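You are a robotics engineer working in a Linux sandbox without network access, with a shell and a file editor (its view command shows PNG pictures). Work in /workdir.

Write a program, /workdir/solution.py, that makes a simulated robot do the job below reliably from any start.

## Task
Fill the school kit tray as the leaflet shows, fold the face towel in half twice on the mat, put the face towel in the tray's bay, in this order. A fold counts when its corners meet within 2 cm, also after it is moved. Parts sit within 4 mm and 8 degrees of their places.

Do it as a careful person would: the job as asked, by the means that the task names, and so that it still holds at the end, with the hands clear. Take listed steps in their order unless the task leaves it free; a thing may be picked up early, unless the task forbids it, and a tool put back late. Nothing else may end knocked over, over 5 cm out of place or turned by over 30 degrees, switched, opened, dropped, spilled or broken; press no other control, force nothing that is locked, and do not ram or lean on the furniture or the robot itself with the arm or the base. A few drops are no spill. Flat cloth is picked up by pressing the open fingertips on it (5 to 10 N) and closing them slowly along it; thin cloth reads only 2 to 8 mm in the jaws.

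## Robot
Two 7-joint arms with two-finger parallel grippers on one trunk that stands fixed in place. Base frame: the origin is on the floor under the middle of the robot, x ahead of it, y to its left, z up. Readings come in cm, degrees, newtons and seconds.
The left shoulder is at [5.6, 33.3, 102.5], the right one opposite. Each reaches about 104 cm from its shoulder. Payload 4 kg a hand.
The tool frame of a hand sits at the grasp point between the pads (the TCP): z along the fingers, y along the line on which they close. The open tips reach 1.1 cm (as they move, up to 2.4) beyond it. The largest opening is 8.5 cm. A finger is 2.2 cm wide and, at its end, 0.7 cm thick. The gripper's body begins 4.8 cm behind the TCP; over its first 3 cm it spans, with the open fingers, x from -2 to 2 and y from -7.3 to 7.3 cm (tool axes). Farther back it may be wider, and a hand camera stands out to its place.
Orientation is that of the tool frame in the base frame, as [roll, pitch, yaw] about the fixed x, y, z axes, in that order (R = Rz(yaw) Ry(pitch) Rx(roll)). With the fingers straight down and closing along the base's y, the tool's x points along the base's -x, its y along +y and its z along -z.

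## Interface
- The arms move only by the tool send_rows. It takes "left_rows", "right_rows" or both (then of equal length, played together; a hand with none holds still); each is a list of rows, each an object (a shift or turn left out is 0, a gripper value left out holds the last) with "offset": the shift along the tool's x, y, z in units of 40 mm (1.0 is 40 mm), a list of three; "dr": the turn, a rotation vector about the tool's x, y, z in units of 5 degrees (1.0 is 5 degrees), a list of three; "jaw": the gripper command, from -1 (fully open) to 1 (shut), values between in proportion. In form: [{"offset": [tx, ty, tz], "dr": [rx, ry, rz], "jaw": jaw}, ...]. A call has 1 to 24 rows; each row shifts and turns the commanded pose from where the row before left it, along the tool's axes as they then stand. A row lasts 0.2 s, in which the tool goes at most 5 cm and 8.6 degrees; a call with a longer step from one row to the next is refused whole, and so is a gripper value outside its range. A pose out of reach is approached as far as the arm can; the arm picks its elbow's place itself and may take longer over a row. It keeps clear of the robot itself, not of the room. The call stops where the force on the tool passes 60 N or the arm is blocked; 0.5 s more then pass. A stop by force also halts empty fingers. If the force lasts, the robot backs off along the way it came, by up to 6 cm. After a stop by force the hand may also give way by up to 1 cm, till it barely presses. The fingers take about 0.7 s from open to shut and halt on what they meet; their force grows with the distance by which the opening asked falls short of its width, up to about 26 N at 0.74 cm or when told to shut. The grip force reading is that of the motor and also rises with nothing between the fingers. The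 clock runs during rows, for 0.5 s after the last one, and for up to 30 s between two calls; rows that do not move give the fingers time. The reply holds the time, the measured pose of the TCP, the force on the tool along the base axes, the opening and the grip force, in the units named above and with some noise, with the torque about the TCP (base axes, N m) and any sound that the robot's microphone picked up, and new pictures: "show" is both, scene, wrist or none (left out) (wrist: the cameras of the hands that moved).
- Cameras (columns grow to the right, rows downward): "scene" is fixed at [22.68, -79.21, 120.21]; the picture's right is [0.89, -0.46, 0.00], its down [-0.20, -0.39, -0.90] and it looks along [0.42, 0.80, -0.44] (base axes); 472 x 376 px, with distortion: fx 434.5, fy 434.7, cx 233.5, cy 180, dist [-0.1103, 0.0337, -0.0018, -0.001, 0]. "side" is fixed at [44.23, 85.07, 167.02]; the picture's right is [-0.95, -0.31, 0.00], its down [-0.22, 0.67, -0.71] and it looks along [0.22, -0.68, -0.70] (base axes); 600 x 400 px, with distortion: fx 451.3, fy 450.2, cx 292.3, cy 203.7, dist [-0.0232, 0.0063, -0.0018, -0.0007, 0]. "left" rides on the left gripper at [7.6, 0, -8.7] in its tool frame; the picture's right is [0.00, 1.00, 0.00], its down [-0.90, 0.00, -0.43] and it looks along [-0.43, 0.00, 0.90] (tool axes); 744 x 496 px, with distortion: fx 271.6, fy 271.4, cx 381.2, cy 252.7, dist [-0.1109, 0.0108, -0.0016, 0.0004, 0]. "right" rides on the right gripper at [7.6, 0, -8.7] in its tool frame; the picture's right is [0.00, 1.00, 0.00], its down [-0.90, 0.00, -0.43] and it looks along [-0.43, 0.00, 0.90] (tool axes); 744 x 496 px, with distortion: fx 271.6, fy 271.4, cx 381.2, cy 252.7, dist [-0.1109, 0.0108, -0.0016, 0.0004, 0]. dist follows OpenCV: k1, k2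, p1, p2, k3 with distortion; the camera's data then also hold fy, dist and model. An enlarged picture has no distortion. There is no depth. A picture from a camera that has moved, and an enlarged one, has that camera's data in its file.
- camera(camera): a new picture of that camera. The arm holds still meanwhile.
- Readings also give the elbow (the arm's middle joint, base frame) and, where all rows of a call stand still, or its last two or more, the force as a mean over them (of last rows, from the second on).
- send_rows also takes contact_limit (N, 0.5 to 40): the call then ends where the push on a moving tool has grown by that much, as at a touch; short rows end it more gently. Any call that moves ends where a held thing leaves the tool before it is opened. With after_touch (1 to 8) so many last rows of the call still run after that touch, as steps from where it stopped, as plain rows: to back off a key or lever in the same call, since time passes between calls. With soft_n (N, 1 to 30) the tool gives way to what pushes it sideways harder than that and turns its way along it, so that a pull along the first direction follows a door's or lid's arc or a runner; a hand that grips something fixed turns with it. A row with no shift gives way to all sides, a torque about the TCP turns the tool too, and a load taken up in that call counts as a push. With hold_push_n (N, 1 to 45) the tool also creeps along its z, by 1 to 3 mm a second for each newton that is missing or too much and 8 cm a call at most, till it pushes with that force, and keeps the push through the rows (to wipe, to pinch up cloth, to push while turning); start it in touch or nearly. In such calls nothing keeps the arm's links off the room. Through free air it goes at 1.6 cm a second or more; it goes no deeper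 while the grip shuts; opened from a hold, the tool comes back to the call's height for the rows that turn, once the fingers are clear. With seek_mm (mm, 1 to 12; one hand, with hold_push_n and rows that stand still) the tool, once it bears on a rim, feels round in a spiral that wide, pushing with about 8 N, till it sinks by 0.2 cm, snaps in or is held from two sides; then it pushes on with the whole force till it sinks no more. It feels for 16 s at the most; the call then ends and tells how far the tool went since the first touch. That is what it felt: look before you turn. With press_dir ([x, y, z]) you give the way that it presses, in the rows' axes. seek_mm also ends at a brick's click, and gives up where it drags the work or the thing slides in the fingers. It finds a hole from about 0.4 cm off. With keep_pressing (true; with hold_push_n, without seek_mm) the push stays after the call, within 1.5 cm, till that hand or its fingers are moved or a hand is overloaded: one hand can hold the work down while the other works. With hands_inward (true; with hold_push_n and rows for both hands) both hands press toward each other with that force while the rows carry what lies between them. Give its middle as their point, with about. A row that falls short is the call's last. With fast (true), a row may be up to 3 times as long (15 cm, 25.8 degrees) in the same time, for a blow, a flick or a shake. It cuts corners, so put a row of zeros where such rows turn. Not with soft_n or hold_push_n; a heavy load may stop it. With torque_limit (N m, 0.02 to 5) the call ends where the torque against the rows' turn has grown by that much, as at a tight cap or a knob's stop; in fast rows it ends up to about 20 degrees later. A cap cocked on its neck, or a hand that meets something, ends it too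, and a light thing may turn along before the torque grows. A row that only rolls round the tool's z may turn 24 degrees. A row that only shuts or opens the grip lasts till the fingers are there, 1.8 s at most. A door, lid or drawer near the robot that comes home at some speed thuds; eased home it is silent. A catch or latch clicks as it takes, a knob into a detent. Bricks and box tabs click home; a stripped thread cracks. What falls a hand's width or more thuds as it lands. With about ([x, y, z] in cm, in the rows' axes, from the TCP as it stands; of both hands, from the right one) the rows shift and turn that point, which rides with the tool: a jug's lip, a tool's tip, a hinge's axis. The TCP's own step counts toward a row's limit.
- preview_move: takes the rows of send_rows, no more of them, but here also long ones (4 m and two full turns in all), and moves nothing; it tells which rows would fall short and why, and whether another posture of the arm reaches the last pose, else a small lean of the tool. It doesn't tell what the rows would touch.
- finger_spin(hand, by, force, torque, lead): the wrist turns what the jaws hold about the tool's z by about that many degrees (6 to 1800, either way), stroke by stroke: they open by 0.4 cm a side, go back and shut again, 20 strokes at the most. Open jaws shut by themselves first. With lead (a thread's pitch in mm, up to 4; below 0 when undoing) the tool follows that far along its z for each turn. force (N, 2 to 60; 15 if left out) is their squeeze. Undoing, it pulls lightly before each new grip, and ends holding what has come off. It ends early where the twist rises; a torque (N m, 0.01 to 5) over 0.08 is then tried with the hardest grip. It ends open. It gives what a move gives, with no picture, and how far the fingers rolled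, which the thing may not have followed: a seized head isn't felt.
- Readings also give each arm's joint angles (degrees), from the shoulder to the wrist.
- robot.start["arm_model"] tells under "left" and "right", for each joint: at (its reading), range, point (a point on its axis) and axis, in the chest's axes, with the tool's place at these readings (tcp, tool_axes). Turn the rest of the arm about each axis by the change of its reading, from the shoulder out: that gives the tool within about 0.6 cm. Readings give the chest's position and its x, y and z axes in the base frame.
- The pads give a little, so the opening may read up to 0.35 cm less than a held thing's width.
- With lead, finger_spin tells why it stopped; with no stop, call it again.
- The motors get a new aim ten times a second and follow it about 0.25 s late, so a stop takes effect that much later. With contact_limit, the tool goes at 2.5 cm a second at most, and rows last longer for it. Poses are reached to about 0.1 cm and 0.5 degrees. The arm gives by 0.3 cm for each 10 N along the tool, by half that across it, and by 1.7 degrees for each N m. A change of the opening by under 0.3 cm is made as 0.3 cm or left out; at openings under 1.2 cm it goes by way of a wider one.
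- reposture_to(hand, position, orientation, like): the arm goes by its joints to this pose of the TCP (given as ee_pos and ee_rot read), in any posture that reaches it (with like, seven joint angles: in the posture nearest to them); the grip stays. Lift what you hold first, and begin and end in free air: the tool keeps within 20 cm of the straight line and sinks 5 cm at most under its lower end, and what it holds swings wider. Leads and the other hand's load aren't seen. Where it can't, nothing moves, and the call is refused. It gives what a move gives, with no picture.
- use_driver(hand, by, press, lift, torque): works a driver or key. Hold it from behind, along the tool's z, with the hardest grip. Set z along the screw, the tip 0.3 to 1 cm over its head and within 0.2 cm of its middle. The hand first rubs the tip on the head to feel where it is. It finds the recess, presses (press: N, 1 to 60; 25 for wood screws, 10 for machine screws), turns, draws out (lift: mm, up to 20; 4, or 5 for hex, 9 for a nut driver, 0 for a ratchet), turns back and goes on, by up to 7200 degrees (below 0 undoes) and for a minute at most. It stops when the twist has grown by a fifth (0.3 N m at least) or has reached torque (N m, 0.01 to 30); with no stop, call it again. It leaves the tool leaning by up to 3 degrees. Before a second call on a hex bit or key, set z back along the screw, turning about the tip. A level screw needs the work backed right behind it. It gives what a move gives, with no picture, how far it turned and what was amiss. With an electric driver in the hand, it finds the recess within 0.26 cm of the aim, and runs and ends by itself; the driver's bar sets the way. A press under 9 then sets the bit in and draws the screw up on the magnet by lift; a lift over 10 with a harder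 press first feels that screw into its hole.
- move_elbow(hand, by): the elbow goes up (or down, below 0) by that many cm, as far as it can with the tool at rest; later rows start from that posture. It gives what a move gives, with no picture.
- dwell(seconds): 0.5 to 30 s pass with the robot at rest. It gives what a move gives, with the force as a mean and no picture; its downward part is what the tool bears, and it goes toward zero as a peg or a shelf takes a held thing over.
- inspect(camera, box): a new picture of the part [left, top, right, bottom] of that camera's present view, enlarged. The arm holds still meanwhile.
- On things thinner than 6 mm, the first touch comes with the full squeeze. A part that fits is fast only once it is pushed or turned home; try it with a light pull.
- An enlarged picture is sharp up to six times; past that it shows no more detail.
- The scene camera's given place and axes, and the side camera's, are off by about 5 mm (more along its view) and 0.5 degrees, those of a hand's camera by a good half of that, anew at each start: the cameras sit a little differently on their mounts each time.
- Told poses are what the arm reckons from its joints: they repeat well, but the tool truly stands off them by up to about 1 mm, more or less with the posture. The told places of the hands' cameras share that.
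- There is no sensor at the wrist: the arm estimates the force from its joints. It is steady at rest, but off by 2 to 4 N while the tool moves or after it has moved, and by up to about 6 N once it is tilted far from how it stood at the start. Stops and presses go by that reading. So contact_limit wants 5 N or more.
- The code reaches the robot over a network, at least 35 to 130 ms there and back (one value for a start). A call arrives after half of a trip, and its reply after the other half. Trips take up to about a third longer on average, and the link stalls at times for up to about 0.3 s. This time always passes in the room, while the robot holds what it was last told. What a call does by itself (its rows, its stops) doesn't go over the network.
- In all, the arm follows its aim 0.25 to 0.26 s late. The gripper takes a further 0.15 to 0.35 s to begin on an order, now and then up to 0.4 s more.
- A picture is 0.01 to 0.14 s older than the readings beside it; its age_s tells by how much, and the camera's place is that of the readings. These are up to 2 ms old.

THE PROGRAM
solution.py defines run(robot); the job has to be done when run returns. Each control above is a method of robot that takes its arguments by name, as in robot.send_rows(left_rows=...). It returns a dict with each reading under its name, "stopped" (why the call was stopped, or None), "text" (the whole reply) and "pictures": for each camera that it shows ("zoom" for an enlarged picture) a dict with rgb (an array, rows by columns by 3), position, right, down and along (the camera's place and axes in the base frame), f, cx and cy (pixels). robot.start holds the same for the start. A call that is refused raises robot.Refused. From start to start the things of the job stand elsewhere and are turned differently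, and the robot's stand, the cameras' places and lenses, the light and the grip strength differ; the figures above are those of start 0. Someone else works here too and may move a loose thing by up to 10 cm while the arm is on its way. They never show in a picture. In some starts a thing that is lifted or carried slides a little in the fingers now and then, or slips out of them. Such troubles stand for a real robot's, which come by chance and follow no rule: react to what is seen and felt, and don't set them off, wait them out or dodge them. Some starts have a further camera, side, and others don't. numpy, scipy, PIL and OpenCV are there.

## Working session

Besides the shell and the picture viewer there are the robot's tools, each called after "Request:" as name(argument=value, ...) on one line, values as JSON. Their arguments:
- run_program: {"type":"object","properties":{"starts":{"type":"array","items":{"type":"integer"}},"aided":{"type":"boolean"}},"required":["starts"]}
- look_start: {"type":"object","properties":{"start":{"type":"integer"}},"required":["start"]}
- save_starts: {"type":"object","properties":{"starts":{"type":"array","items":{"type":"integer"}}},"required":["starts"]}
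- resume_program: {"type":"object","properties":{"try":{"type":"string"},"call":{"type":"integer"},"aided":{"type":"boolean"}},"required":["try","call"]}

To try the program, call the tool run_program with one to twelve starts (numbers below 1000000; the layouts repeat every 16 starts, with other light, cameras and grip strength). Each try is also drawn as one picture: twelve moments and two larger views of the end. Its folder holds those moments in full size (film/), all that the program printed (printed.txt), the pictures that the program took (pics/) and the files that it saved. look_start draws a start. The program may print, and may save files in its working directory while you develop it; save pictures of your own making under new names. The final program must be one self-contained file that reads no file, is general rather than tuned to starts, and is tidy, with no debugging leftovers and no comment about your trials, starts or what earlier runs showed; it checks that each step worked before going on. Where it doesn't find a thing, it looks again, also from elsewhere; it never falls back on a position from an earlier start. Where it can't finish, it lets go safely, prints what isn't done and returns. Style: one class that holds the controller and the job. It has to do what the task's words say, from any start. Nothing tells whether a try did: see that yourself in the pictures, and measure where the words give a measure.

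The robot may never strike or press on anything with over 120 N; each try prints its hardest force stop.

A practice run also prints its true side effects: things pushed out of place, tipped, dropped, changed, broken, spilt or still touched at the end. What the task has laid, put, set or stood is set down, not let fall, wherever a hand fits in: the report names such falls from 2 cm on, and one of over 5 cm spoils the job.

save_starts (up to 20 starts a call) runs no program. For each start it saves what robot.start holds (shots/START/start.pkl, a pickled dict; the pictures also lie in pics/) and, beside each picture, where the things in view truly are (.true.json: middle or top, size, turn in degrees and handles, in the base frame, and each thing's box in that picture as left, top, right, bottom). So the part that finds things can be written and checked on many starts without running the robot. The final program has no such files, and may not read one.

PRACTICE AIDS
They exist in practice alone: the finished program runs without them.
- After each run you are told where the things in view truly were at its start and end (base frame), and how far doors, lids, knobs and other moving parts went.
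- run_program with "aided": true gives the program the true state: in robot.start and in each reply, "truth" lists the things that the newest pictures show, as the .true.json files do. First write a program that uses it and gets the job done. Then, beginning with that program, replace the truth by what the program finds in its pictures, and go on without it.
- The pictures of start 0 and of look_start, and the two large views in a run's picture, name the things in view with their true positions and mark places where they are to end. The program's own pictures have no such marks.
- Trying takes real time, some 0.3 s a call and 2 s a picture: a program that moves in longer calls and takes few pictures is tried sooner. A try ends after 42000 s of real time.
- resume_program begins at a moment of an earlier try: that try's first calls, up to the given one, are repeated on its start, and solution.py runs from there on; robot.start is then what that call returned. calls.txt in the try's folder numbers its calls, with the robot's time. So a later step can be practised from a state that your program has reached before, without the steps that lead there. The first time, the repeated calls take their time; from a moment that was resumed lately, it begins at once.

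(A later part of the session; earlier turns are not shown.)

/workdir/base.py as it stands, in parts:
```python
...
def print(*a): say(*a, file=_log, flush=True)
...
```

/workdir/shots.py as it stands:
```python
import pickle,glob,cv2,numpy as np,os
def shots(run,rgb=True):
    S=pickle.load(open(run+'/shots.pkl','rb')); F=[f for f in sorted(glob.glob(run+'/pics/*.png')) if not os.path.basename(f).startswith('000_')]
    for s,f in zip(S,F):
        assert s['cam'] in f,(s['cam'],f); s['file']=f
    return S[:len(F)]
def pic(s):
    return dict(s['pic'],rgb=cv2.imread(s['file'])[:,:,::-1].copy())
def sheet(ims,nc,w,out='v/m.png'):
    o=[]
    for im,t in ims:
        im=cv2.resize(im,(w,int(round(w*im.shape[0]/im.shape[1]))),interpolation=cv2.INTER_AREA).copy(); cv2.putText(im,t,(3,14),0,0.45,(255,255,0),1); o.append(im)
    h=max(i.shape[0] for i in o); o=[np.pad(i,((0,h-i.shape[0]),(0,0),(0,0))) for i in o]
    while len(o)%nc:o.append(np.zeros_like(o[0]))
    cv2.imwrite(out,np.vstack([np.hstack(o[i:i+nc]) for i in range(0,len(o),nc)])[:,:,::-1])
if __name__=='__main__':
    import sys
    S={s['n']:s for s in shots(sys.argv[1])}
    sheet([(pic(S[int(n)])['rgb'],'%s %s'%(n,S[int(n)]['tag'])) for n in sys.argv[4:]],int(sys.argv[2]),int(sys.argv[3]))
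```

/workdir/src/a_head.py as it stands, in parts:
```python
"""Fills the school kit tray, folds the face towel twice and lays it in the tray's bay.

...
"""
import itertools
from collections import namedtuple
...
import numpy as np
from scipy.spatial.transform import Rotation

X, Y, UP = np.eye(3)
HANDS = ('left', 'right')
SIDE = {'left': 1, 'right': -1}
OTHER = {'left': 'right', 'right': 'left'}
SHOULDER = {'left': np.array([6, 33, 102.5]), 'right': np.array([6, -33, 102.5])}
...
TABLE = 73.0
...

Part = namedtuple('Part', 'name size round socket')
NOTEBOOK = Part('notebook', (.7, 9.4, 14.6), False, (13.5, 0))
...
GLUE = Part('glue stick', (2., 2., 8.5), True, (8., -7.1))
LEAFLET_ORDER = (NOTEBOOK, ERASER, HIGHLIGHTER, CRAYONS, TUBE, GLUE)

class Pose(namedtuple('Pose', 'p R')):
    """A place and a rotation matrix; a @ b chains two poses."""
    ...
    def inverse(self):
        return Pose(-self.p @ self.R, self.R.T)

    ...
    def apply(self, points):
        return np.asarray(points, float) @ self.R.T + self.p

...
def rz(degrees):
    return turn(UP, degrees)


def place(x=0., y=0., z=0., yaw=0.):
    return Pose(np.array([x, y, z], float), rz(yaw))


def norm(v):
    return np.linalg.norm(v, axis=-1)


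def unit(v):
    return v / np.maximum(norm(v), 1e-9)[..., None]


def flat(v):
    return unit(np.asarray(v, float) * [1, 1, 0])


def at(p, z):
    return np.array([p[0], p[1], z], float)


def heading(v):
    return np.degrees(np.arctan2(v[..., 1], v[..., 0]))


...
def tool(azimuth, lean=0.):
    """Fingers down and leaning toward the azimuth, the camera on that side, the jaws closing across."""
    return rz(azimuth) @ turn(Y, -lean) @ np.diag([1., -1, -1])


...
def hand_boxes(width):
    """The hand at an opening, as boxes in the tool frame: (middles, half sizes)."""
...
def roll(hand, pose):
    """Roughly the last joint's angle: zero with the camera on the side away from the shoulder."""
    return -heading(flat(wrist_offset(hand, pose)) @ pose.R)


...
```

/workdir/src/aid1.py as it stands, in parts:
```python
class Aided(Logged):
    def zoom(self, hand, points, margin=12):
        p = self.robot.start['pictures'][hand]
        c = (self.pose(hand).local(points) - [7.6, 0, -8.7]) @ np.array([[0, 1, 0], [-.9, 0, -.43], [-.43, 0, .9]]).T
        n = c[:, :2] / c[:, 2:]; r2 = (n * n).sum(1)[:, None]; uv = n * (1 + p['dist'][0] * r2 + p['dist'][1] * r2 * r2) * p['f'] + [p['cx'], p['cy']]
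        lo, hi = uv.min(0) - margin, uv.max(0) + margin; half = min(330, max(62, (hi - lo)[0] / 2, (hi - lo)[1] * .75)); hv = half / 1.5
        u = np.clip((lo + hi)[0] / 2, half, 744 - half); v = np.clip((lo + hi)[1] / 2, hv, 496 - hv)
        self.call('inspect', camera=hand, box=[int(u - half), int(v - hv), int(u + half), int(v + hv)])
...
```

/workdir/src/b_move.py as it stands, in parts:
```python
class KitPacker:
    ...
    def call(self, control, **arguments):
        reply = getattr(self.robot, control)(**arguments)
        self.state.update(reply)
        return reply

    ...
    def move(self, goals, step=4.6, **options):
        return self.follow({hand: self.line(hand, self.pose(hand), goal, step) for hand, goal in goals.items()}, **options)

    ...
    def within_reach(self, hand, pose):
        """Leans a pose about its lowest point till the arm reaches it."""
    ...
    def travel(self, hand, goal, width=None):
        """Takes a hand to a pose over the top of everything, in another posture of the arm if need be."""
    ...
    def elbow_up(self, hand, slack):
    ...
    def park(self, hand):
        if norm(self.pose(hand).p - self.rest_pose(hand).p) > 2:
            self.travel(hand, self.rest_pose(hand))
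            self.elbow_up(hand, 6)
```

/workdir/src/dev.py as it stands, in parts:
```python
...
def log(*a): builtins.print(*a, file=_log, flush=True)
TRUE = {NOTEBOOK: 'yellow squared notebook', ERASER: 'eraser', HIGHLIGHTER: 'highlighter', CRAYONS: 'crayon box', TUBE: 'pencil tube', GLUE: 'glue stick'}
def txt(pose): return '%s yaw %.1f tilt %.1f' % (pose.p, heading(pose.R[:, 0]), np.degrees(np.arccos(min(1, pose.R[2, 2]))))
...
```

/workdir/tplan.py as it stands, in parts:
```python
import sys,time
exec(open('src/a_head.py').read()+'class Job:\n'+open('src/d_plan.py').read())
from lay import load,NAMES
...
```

View /workdir/v/m1.png

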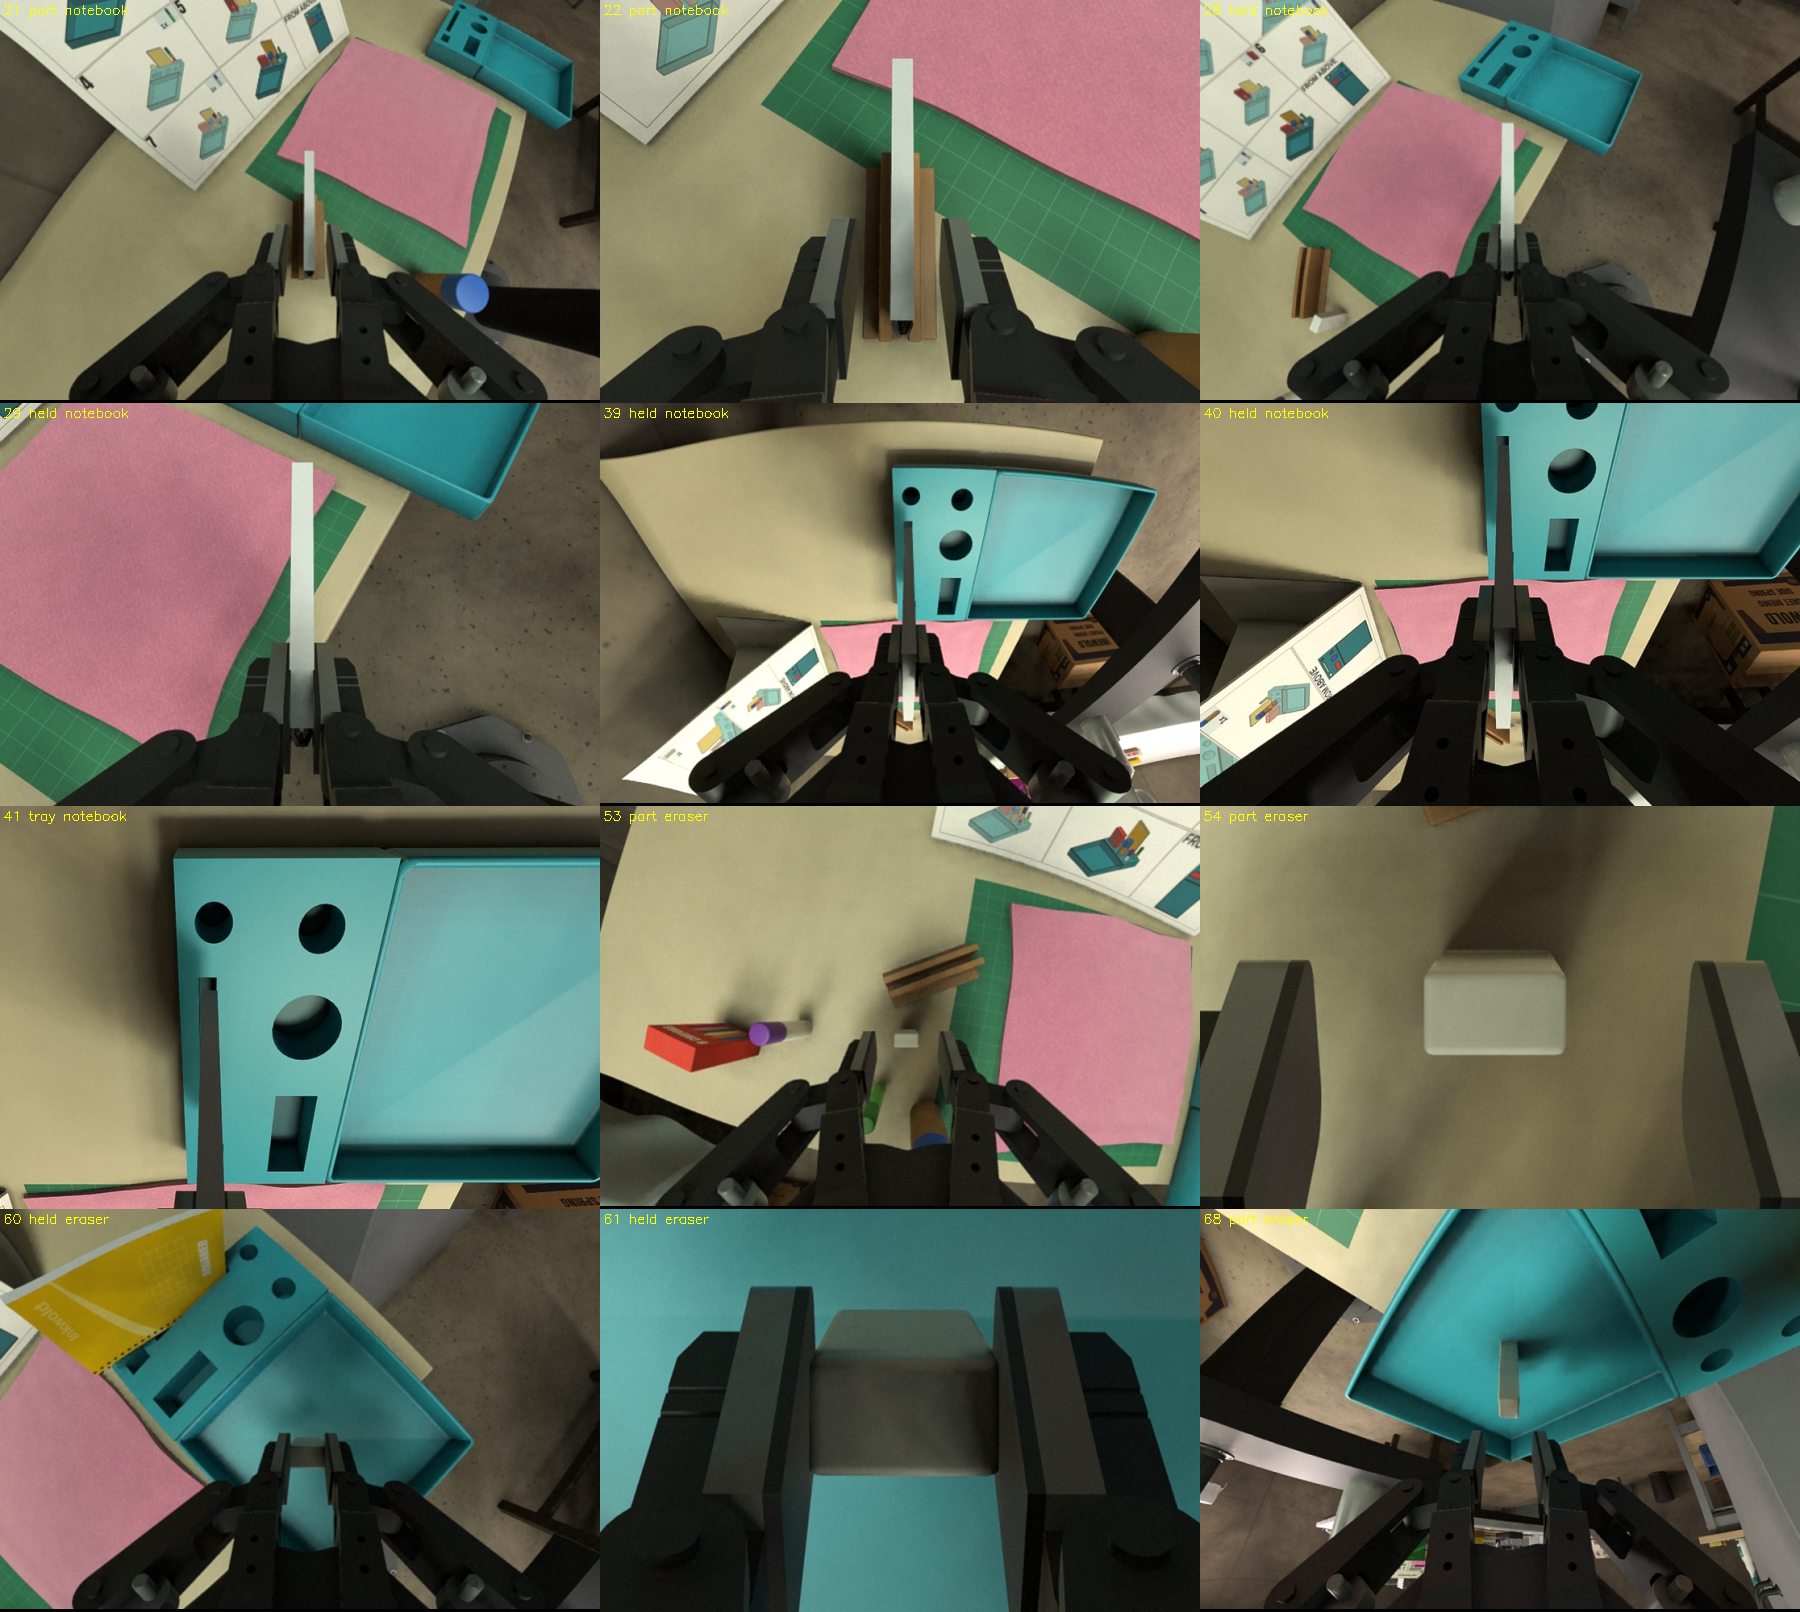

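View /workdir/v/m2.png

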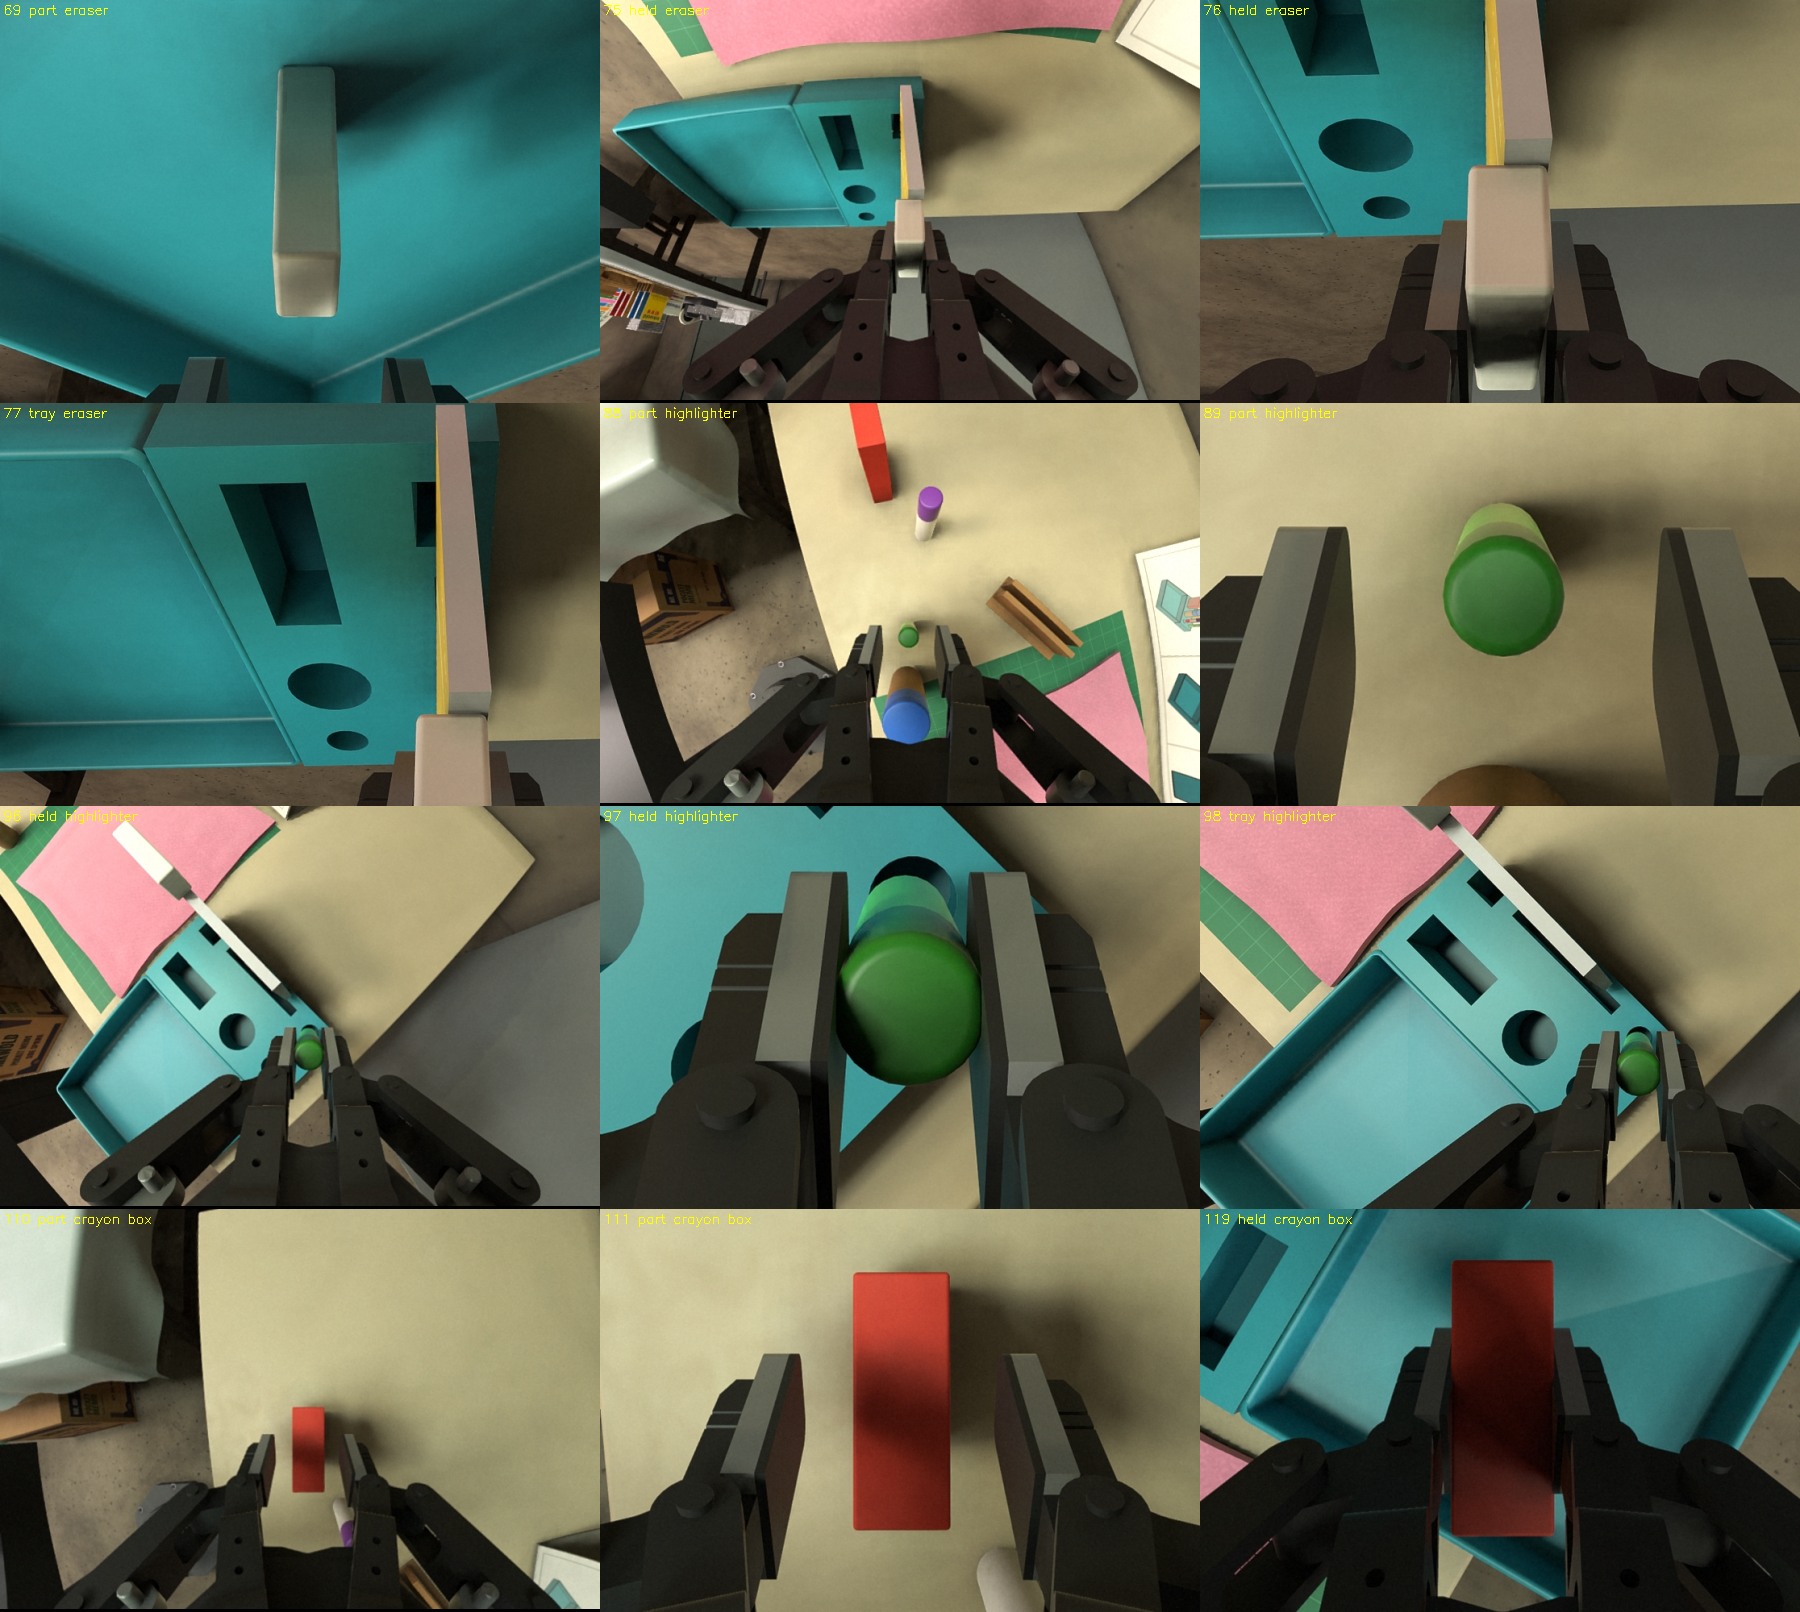

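```bash
cd /workdir; python - <<'E'
from shots import *
S={s['n']:s for s in shots('runs/014_start0')}
np.set_printoptions(precision=4,suppress=True)
for n in (39,40,41): print(S[n]['pic'])
print(S[39]['poses']['right'])
E
grep -n -i -E "left the|HELD|stopped|FAILED" runs/014_start0/log.txt | cut -c1-230; sed -n '/^12[6-9]/,/^137/p' runs/014_start0/log.txt | cut -c1-150 | grep -v err | head -20; cat runs/014_start0/pics/051_zoom.json
```

```text
{'position': array([ 73.09, -43.89,  99.73]), 'right': array([-1.    ,  0.0025, -0.0031]), 'down': array([-0.    ,  0.7623,  0.6472]), 'along': array([ 0.004 ,  0.6472, -0.7623]), 'f': 271.6, 'cx': 381.2, 'cy': 252.7, 'fy': 271.4, 'dist': array([-0.1109,  0.0108, -0.0016,  0.0004,  0.    ]), 'model': 'radial', 'age_s': 0.105}
{'position': array([ 73.06, -43.89,  99.63]), 'right': array([-1.    ,  0.0027, -0.0016]), 'down': array([0.001 , 0.762 , 0.6476]), 'along': array([ 0.003 ,  0.6476, -0.762 ]), 'f': 388.0, 'cx': 374.2, 'cy': 194.6, 'age_s': 0.108}
{'position': array([ 73.06, -43.87,  99.62]), 'right': array([-1.    ,  0.0026, -0.0015]), 'down': array([0.001 , 0.7619, 0.6477]), 'along': array([ 0.0028,  0.6477, -0.7619]), 'f': 556.2, 'cx': 256.8, 'cy': 432.8, 'age_s': 0.111}
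(array([ 73.14, -34.23,  93.31]), array([[ 0.    , -1.    ,  0.0035],
       [-0.9659,  0.0009,  0.2588],
       [-0.2588, -0.0034, -0.9659]]))
50:28 picture left held notebook
51:29 picture zoom held notebook
52:   HELD notebook off [ 0.01  0.08 -0.16] tool [-0.15 -0.05  0.08] tilt 90 yaw 0.13295730062714028 w 0.72
69:39 picture right held notebook
70:40 picture zoom held notebook
71:   HELD notebook off [-0.17 -0.18 -0.21] tool [0.23 0.17 0.16] tilt 90 yaw 0.05176400517989066 w 0.72
82:46 t76 send 6 R [ 73.32 -33.99  90.6 ] F [0.8, 1.4, 1.9] w 0.72 25.3 q [-6, 60, 7, 34, -21, 88, -79] stopped in row 3 (right hand): the force on the tool changed by as much as was asked; the commanded pose now lies on the row's
108:60 picture left held eraser
109:61 picture zoom held eraser
110:   HELD eraser off [ 0.01 -0.03 -0.53] tool [-0.22  0.01  0.48] tilt 1 yaw -0.3184046977331718 w 2.11
134:75 picture right held eraser
135:76 picture zoom held eraser
136:   HELD eraser off [-0.17  0.69  3.02] tool [-0.98 -0.1  -2.95] tilt 90 yaw 89.27338913356238 w 1.25
139:78 t127 send 8 R [ 73.6  -22.44  83.93] F [-1.3, 1.4, 5.7] w 0.91 10.9 q [18, 72, -12, 25, 36, 92, 66] stopped in row 8 (right hand): the force on the tool passed its limit at 68 N (the readings are from after the stop); the c
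141:79 t129 send 4 R [ 73.8  -22.78  84.  ] F [-0.9, 0.6, 3.2] w 0.91 9.4 q [18, 72, -10, 26, 36, 91, 65] stopped in row 4 (right hand): the arm was blocked (hand on something outside); the commanded pose is now the measured one s
145:81 t133 send 24 R [ 74.01 -22.95  83.96] F [-0.2, 0.7, 4.6] w 0.91 9.6 q [18, 72, -10, 26, 36, 91, 66] stopped in row 9 (right hand): the force on the tool passed its limit at 64 N (the readings are from after the stop); the c
147:82 t134 send 15 R [ 74.12 -22.92  83.97] F [-0.6, 0.3, 3.4] w 0.91 9.9 q [18, 73, -10, 24, 36, 92, 66] stopped in row 3 (right hand): the force on the tool changed by as much as was asked; the commanded pose now lies on the ro
172:96 picture right held highlighter
173:97 picture zoom held highlighter
174:   HELD highlighter off [ 0.    0.02 -0.06] tool [-0.01 -0.02  0.06] tilt 0 yaw -60.7 w 1.61
212:118 picture left held crayon box
213:119 picture zoom held crayon box
214:   HELD crayon box off [-0.06 -0.03  0.05] tool [ 0.02  0.07 -0.04] tilt 0 yaw -0.30951276584801235 w 2.28
236:132 t210 send 15 R [ 61.56 -27.49  98.86] F [0.5, 0.1, 0.4] w 5.45 0.0 q [-3, 24, -10, 90, 2, 46, 8] stopped in row 9 (right hand): the held thing left the tool; the commanded pose is now the measured one heard: thud stops so 
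243:136 picture right held crayon box
244:137 picture zoom held crayon box
245:   HELD crayon box off [-11.84  -4.77  -5.73] tool [-13.08   4.81   1.3 ] tilt 0 yaw 27.200000000000003 w 5.45
246:FAILED lost
267:149 picture right held pencil tube
268:150 picture zoom held pencil tube
269:   HELD pencil tube off [-0.04 -0.05  0.02] tool [-0.03  0.04 -0.04] tilt 2 yaw 89.83159598957974 w 3.55
305:170 picture right held glue stick
306:171 picture zoom held glue stick
307:   HELD glue stick off [-0.06  0.03  0.24] tool [ 0.16 -0.07 -0.18] tilt 1 yaw -45.80000000000001 w 1.97
126 picture right part crayon box
127 picture zoom part crayon box
    crayon box [ 55.62 -29.52  73.35] yaw -149.7 tilt 0.2 -> [ 55.6  -29.6   73.35] yaw 30.0 tilt 0.0 {'name': 'crayon box', 'centre': [55.6, -29.6, 7
128 t202 send 2 R [ 55.41 -29.7   85.42] F [0.4, 0.7, -0.8] w 7.73 0.1 q [-20, 32, -24, 111, 6, 22, 26]  stops so far: 3, the hardest at 68 N
129 t204 send 1 R [ 55.4  -29.72  81.82] F [0.1, 1.2, -0.2] w 7.73 0.0 q [-18, 36, -22, 113, 7, 16, 25]  stops so far: 3, the hardest at 68 N
130 t206 send 1 R [ 55.37 -29.7   81.85] F [0.2, 1.1, 0.1] w 6.05 19.6 q [-18, 36, -22, 113, 7, 16, 25]  stops so far: 3, the hardest at 68 N
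131 t207 send 2 R [ 55.43 -29.76  83.33] F [-0.1, 1.3, -2.1] w 6.05 18.9 q [-19, 34, -23, 112, 7, 18, 25]  stops so far: 3, the hardest at 68 N
132 t210 send 15 R [ 61.56 -27.49  98.86] F [0.5, 0.1, 0.4] w 5.45 0.0 q [-3, 24, -10, 90, 2, 46, 8] stopped in row 9 (right hand): the held thing lef
133 t211 send 2 R [ 61.5  -27.53 103.86] F [0.3, -0.3, -1.0] w 5.45 0.0 q [-4, 22, -10, 84, 1, 55, 9]  stops so far: 3, the hardest at 68 N
134 t213 repo 0 R [ 67.39 -25.4  103.83] F [-0.6, 0.7, -0.5] w 5.45 0.1 q [0, 30, -14, 72, 12, 60, -16]  stops so far: 3, the hardest at 68 N
135 t215 send 8 R [ 67.52 -25.43  87.46] F [0.9, 0.0, 0.3] w 5.45 0.0 q [3, 39, -9, 88, 16, 34, -21]  stops so far: 3, the hardest at 68 N
136 picture right held crayon box
137 picture zoom held crayon box
{"position": [73.06, -43.87, 99.62], "right": [-1.0, 0.0026, -0.0015], "down": [0.001, 0.7619, 0.6477], "along": [0.0028, 0.6477, -0.7619], "f": 556.2, "cx": 256.8, "cy": 432.8, "age_s": 0.111}
```

```bash
cd /workdir; cat > src/a_see.py <<'E'


class Shape:
    """Upright prisms: edges to look for in pictures, and solids that hide what lies behind them."""

    def __init__(self, prisms, holes=()):
        self.solids, edges = [], []
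        for outline, low, high in prisms:
            foot, top = outline + low * UP, outline + high * UP
            sides = unit(np.cross(np.roll(outline, -1, 0) - outline, UP))
            self.solids.append((np.vstack([sides, UP, -UP]), np.r_[(sides * outline).sum(1), high, -low]))
            for i, side in enumerate(sides):
                edges += [(top[i - 1], top[i], sides[i - 1], UP, False), (foot[i - 1], foot[i], sides[i - 1], -UP, False),
                          (foot[i], top[i], sides[i - 1], side, len(sides) > 8)]
        edges += [(rim[i - 1], rim[i], UP, UP, False) for rim in holes for i in range(len(rim))]
        start, end, one, other, smooth = map(np.array, zip(*edges))
        counts = np.clip(norm(end - start) / .15, 1, 16).astype(int)
        self.along, self.one, self.other, self.smooth = (np.repeat(a, counts, 0) for a in (unit(end - start), one, other, smooth))
        self.points = np.vstack([a + np.outer((np.arange(n) + 1) / (n + 1), b - a) for a, b, n in zip(start, end, counts)])

    def hides(self, pose, eye, points, margin=-.02):
        """Which of the points this shape, grown by a margin, hides from an eye."""
        eye, rays = pose.local(eye), (points - eye) @ pose.R
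        hidden = np.zeros(len(points), bool)
        for normals, levels in self.solids:
            closing = rays @ normals.T
            reach = (levels + margin - normals @ eye) / np.where(closing == 0, 1e-12, closing)
            hidden |= np.where(closing < 0, reach, 0).max(1) < np.where(closing < 0, 1, reach).min(1)
        return hidden

    def edges(self, pose, view, others):
        """The edge points that a view shows, as indices; others are (shape, pose, margin) that may hide them."""
        eye = pose.local(view.pose.p) - self.points
        one, other = (eye * self.one).sum(1) > 0, (eye * self.other).sum(1) > 0
        shown = np.flatnonzero(np.where(self.smooth, one != other, one | other) & view.shows(pose.apply(self.points)))
        for shape, where, margin in [(self, pose, -.02)] + others:
            shown = shown[~shape.hides(where, view.pose.p, pose.apply(self.points[shown]), margin)]
        return shown


def oblong(a, b, x=0., y=0.):
    return np.array([[-1, -1, 0], [1, -1, 0], [1, 1, 0], [-1, 1, 0]]) * [a / 2, b / 2, 0] + [x, y, 0]


def circle(diameter, x=0., y=0.):
    return np.array([rz(angle)[:, 0] for angle in range(0, 360, 9)]) * diameter / 2 + [x, y, 0]


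def section(part, size, x=0., y=0.):
    return circle(size[0], x, y) if part.round else oblong(*size[:2], x, y)


@functools.lru_cache(None)
def part_shape(part):
    return Shape([(section(part, part.size), 0, part.size[2])])


@functools.lru_cache(None)
def hand_shape(width):
    return Shape([(oblong(*2 * half[:2], *middle[:2]), middle[2] - half[2], middle[2] + half[2])
                  for middle, half in zip(*hand_boxes(width)) if middle[2] > -10 and middle[0] < 1 or middle[2] < -12])


class View:
    """A picture, with the pose of its camera (x to the right, y down, z along the view)."""

    def __init__(self, picture, pose):
        self.rgb, self.pose = picture['rgb'], pose
        self.focal = np.array([picture['f'], picture.get('fy', picture['f'])])
        self.centre = np.array([picture['cx'], picture['cy']])
        self.dist = np.array(picture.get('dist', np.zeros(5)), float)

    def project(self, points):
        local = self.pose.local(points)
        x, y = (local[..., i] / np.maximum(local[..., 2], .01) for i in range(2))
        k1, k2, p1, p2, _ = self.dist
        r2 = x * x + y * y
        gain = 1 + k1 * r2 + k2 * r2 * r2 + 2 * (p1 * y + p2 * x)
        return np.stack([x * gain + p2 * r2, y * gain + p1 * r2], -1) * self.focal + self.centre

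    def rays(self, pixels):
        plain = cv2.undistortPoints(((pixels - self.centre) / self.focal)[:, None], np.eye(3), self.dist)[:, 0]
        return np.c_[plain, np.ones(len(plain))] @ self.pose.R.T

    def on_level(self, pixels, z):
        rays = self.rays(pixels)
        return self.pose.p + rays * ((z - self.pose.p[2]) / np.minimum(rays[:, 2], -.01))[:, None]

    def shows(self, points):
        pixels = self.project(points)
        return ((pixels > 4) & (pixels < np.array(self.rgb.shape[1::-1]) - 5)).all(-1)

    @staticmethod
    def read(image, pixels):
        return cv2.remap(image, pixels.astype(np.float32), None, cv2.INTER_LINEAR)

    @functools.cached_property
    def slopes(self):
        """The gradients of the colours along the columns and the rows, in units of the picture's grain."""
        image = cv2.GaussianBlur(np.log(self.rgb.astype(np.float32) + 25), (0, 0), 1.)
        slopes = [cv2.Sobel(image, -1, *order) for order in ((1, 0), (0, 1))]
        return [slope / (np.median(norm(slopes[0])) + .01) for slope in slopes]

    def ridges(self, pixels, normals, reach):
        """Along each normal: how sure each pixel is to be the crest of an edge across it, and that crest's exact place."""
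        steps = np.arange(-reach - 1, reach + 2)
        line = pixels[:, None] + steps[:, None] * normals[:, None]
        (gx, gy), (nx, ny) = (self.read(slope, line) for slope in self.slopes), normals.T[..., None, None]
        across, askew = norm(gx * nx + gy * ny), norm(gy * nx - gx * ny)[:, 1:-1]
        before, here, after = across[:, :-2], across[:, 1:-1], across[:, 2:]
        strength = np.maximum(here - 2 * askew - 1, 0) * (here > before) * (here >= after)
        return strength / (strength + 3), steps[1:-1] + (after - before) / np.maximum(4 * here - 2 * before - 2 * after, 1e-6)


def best_shift(crests, slopes, centre, scope):
    """Searches for the step that puts most edge points on crests; slopes tell their pixels per step."""
    random, reach = np.random.default_rng(0), crests.shape[1] // 2
    steps = np.vstack([np.zeros(6), random.normal(size=(3000, 6)) * scope])
    for blur in np.geomspace(max(reach / 14, 1), 1, 6):
        soft = ndimage.grey_dilation(crests, structure=-(np.arange(-int(2 * blur), int(2 * blur) + 1)[None] / blur) ** 2 / 5)
        offsets = np.clip(np.rint(steps @ slopes.T).astype(int) + reach, 0, 2 * reach)
        scores = soft[np.arange(len(soft)), offsets].mean(1) - .004 * ((steps + centre) ** 2).sum(1)
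        best = steps[np.argsort(-scores)[:80]]
        jitter = np.linalg.inv(slopes.T @ slopes / len(slopes) / (blur / 2) ** 2 + 6 * np.eye(6) / scope ** 2)
        steps = np.vstack([best, best.repeat(14, 0) + random.multivariate_normal(np.zeros(6), jitter, 80 * 14)])
    return best[0]


def fit(shape, pose, frame, spread, views, others):
    """Moves a shape till its edges lie on those in the views.

    It shifts along and turns about the axes of `frame`, by about `spread`. Returns the pose, and for each
    view the share of the edge points that the picture bears out.
    """
    def moved(step):
        change = step * spread
        return frame @ Pose(change[:3], Rotation.from_rotvec(change[3:], degrees=True).as_matrix()) @ frame.inverse() @ pose

    step = np.zeros(6)
    for scope in (1., .3, 0, 0):
        now, nudged, lines = moved(step), [moved(step + .01 * axis) for axis in np.eye(6)], []
        for view in views:
            shown = shape.edges(now, view, others)
            points = shape.points[shown]
            pixels = view.project(now.apply(points))
            normals = unit(view.project(now.apply(points + .01 * shape.along[shown])) - pixels) @ [[0, 1], [-1, 0]]
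            slopes = np.stack([((view.project(near.apply(points)) - pixels) * normals).sum(1) / .01 for near in nudged], 1)
            lines.append((pixels, normals, slopes))
        slopes = np.vstack([line[2] for line in lines])
        if min(len(line[0]) for line in lines) < 8:
            return pose, [0.] * len(views)
        reach = int(np.clip(2.5 * scope * np.percentile(norm(slopes), 90), 6, 200))
        crests, offsets = map(np.vstack, zip(*(view.ridges(*line[:2], reach) for view, line in zip(views, lines))))
        change = best_shift(crests, slopes, step, scope) if scope else np.zeros(6)
        for window in (2.5, 2, 1.5, 1.5):
            weights = crests / (1 + ((offsets - (slopes @ change)[:, None]) / window) ** 2) ** 2
            nearest = np.arange(len(weights)), weights.argmax(1)
            weighted = slopes.T * weights[nearest] / 16
            change = np.linalg.solve(weighted @ slopes + np.eye(6), weighted @ offsets[nearest] - step)
        step += change
    return moved(step), [some.mean() for some in np.split(weights[nearest] > .2, np.cumsum([len(line[0]) for line in lines])[:-1])]
E
sed -i 's/^import itertools/import functools\nimport itertools/; s/^from scipy.spatial.transform import Rotation/from scipy import ndimage\nfrom scipy.spatial.transform import Rotation/' src/a_head.py
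python - <<'E'
import re
s=open('/workdir/src/a_head.py').read()
a=s.index("Part = namedtuple"); b=s.index("LEAFLET_ORDER")
s=s[:a]+"""Part = namedtuple('Part', 'name size round socket hole')
NOTEBOOK = Part('notebook', (.7, 9.4, 14.6), False, (13.5, 0), (.95, 9.72))
ERASER = Part('eraser', (1.3, 2.2, 5.6), False, (13.2, 7.5), (1.52, 2.54))
HIGHLIGHTER = Part('highlighter', (1.6, 1.6, 9.), True, (13.2, -7.4), (1.85,))
CRAYONS = Part('crayon box', (2.3, 6.1, 9.5), False, (8., 5.6), (2.6, 6.46))
TUBE = Part('pencil tube', (3.6, 3.6, 10.), True, (8., -2.), (3.86,))
GLUE = Part('glue stick', (2., 2., 8.5), True, (8., -7.1), (2.25,))
"""+s[b:]
open('/workdir/src/a_head.py','w').write(s)
E
cat > tv.py <<'E'
exec(open('src/a_head.py').read()+open('src/a_see.py').read())
import time
from shots import shots,pic,sheet
np.set_printoptions(suppress=True,precision=2,linewidth=200)
def told(p): 
    R=np.array([p['right'],p['down'],p['along']]).T
    return Pose(np.array(p['position'],float),Rotation.from_matrix(R).as_matrix())
def view(s,mount=None):
    p=pic(s); return View(p,told(p)@mount if mount else told(p))
def draw(v,items,others=[],im=None):
    im=v.rgb.copy() if im is None else im
    for shape,pose,col in items:
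        uv=v.project(pose.apply(shape.points[shape.edges(pose,v,others)]))
        for u in uv: cv2.circle(im,tuple(np.rint(u*16).astype(int)),14,col,-1,cv2.LINE_AA,4)
    return im
def six(p): return np.r_[p.p,Rotation.from_matrix(p.R).as_rotvec(degrees=True)]
def tr(s,name): return next((t for t in s['truth'] or [] if t['name']==name),None)
def true_tray(s):
    b=tr(s,"tray's bay"); return place(*b['top'][:2],TABLE,b['yaw']+90)@place(5)
TRUE = {NOTEBOOK: 'yellow squared notebook', ERASER: 'eraser', HIGHLIGHTER: 'highlighter', CRAYONS: 'crayon box', TUBE: 'pencil tube', GLUE: 'glue stick'}
def true_pose(s,part):
    t=tr(s,TRUE[part]); return t and place(*t['centre'][:2], t['centre'][2] - part.size[2] / 2, t['yaw'] + 90)
E
cat > t1.py <<'E'
from tv import *
S={s['n']:s for s in shots('runs/014_start0')}
BLOCK=Shape([(oblong(10,20,10),0,3.5)],[section(p,p.hole,*p.socket)+3.5*UP for p in LEAFLET_ORDER])
ims=[]
for n in (4,11,18,41,77,98,151,172):
    s=S[n]; v=view(s); T=true_tray(s); h=s['of']
    others=[(hand_shape(round(s['widths'][h],1)),Pose(*s['poses'][h]),.1)]
    t0=time.time(); g=T@place(.3,-.3,0,1)
    P,sup=fit(BLOCK,g,T@place(10,0,3.5),np.array([.5,.5,.3,.3,.3,1.5]),[v],others)
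    print(n,six((T@place(10,0,3.5)).inverse()@P@place(10,0,3.5)),np.round(sup,2),'%.2fs'%(time.time()-t0))
    ims.append((draw(v,[(BLOCK,P,(255,0,0))],others),str(n)))
sheet(ims[3:7],2,744)
E
python t1.py
```

```text
4 [ 0.64 -0.12  0.06  0.02 -0.01  0.09] [0.92] 0.36s
11 [ 0.24  0.13 -0.19  0.15 -0.04 -0.41] [0.94] 0.15s
18 [ 0.23  0.05 -0.17  0.13 -0.04 -0.25] [0.94] 0.15s
41 [ 0.   -0.04 -0.45 -0.19 -0.04 -0.  ] [0.84] 0.18s
77 [ 0.25  0.04 -0.51  0.55 -0.08  0.11] [0.66] 0.17s
98 [ 0.42  0.15 -0.23 -0.01 -0.05 -0.22] [0.82] 0.12s
151 [ 0.43 -0.1  -0.23 -0.07 -0.06 -0.2 ] [0.75] 0.14s
172 [ 0.43  0.21 -0.08  0.   -0.01 -0.23] [0.65] 0.14s
```

View /workdir/v/m.png

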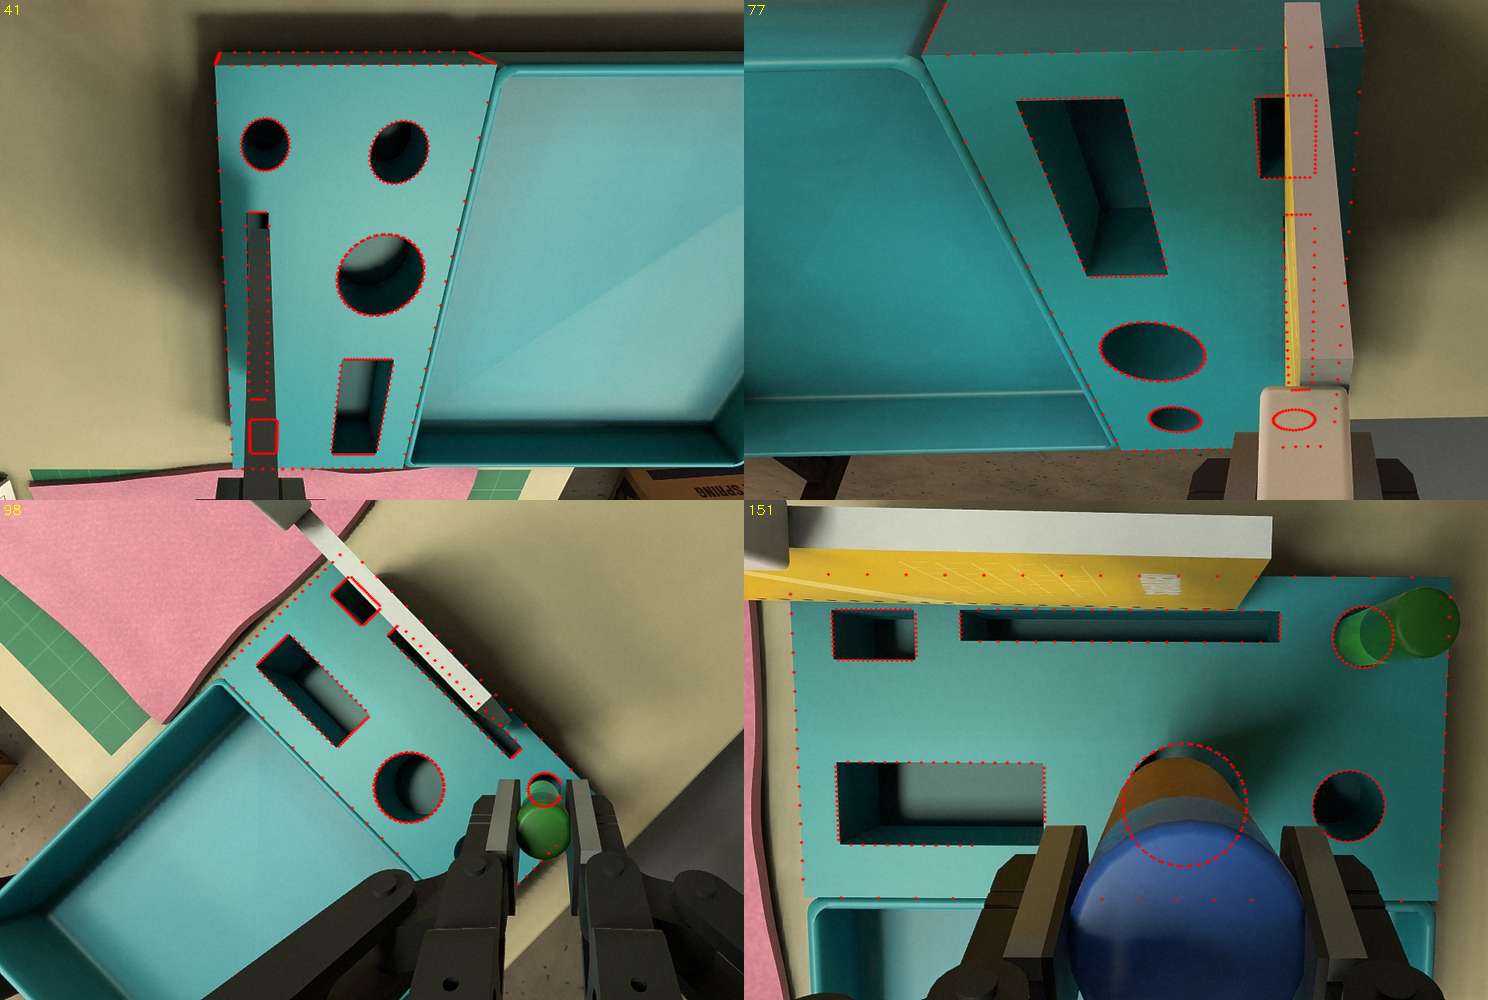

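```bash
cd /workdir; cat > src/x2.py <<'E'
class Data(Aided):
    def snap(self, hand, tag, points=None):
        self.tag = tag
        if points is None: self.call('camera', camera=hand)
        else: self.zoom(hand, points)
    def go(self):
        self.move({h: Pose(np.array([46, 28 * SIDE[h], 107.]), tool(0, 25)) for h in HANDS}, width=8.5)
        self.call('dwell', seconds=.5)
        for h in HANDS:
            self.elbow_up(h, 4); self.snap(h, 'first')
        self.bench = self.tray = self.true_tray()
        block = self.tray.apply([[5, -10, 3.5], [15, -10, 3.5], [15, 10, 3.5], [5, 10, 3.5]])
        for h in ('right', 'left'):
            self.park(OTHER[h])
            c = self.bench.apply([-2, 31.5, 0]); az = heading(c - SHOULDER[h])
            self.travel(h, self.within_reach(h, Pose(at(c, 97), tool(az, 33)))); self.call('dwell', seconds=.5)
            self.snap(h, 'fingers', self.pose(h).apply([[1.1, s * 5.5, z] for s in (-1, 1) for z in (1.5, -3)]))
            self.snap(h, 'towel')
            c = self.tray.apply([0, 0, 0]); az = heading(c - SHOULDER[h])
            for d, lean, z in ((-70, 15, 92), (0, 35, 97), (70, 15, 92)):
                try: self.travel(h, self.within_reach(h, Pose(at(c, z) - 4 * flat(c - SHOULDER[h]) + 8 * (flat(self.tray.R[:, 0]) - rz(az + d)[:, 0]), tool(az + d, lean))))
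                except Failed: continue
                self.call('dwell', seconds=.5); self.snap(h, 'tray', block)
        self.park('right')
        for v in (54, 76):
            self.travel('left', self.within_reach('left', self.bench @ Pose(np.array([-14, v, 25.]), tool(0, 28))))
            self.call('dwell', seconds=.5); self.snap('left', 'survey')
            self.snap('left', 'surveyzoom', self.bench.apply([[u, w, z] for u in (-17, 17) for w in (49, 80) for z in (0, 8)]))
        print('ok', self.state['time'])
def run(robot):
    Data(robot).go()
E
cat src/a_head.py src/a_see.py src/b_move.py src/d_plan.py src/e_parts.py src/dev.py src/aid1.py src/x2.py > solution.py; python -c "import solution"; rm -f log.txt
```

```text
(no output)
```

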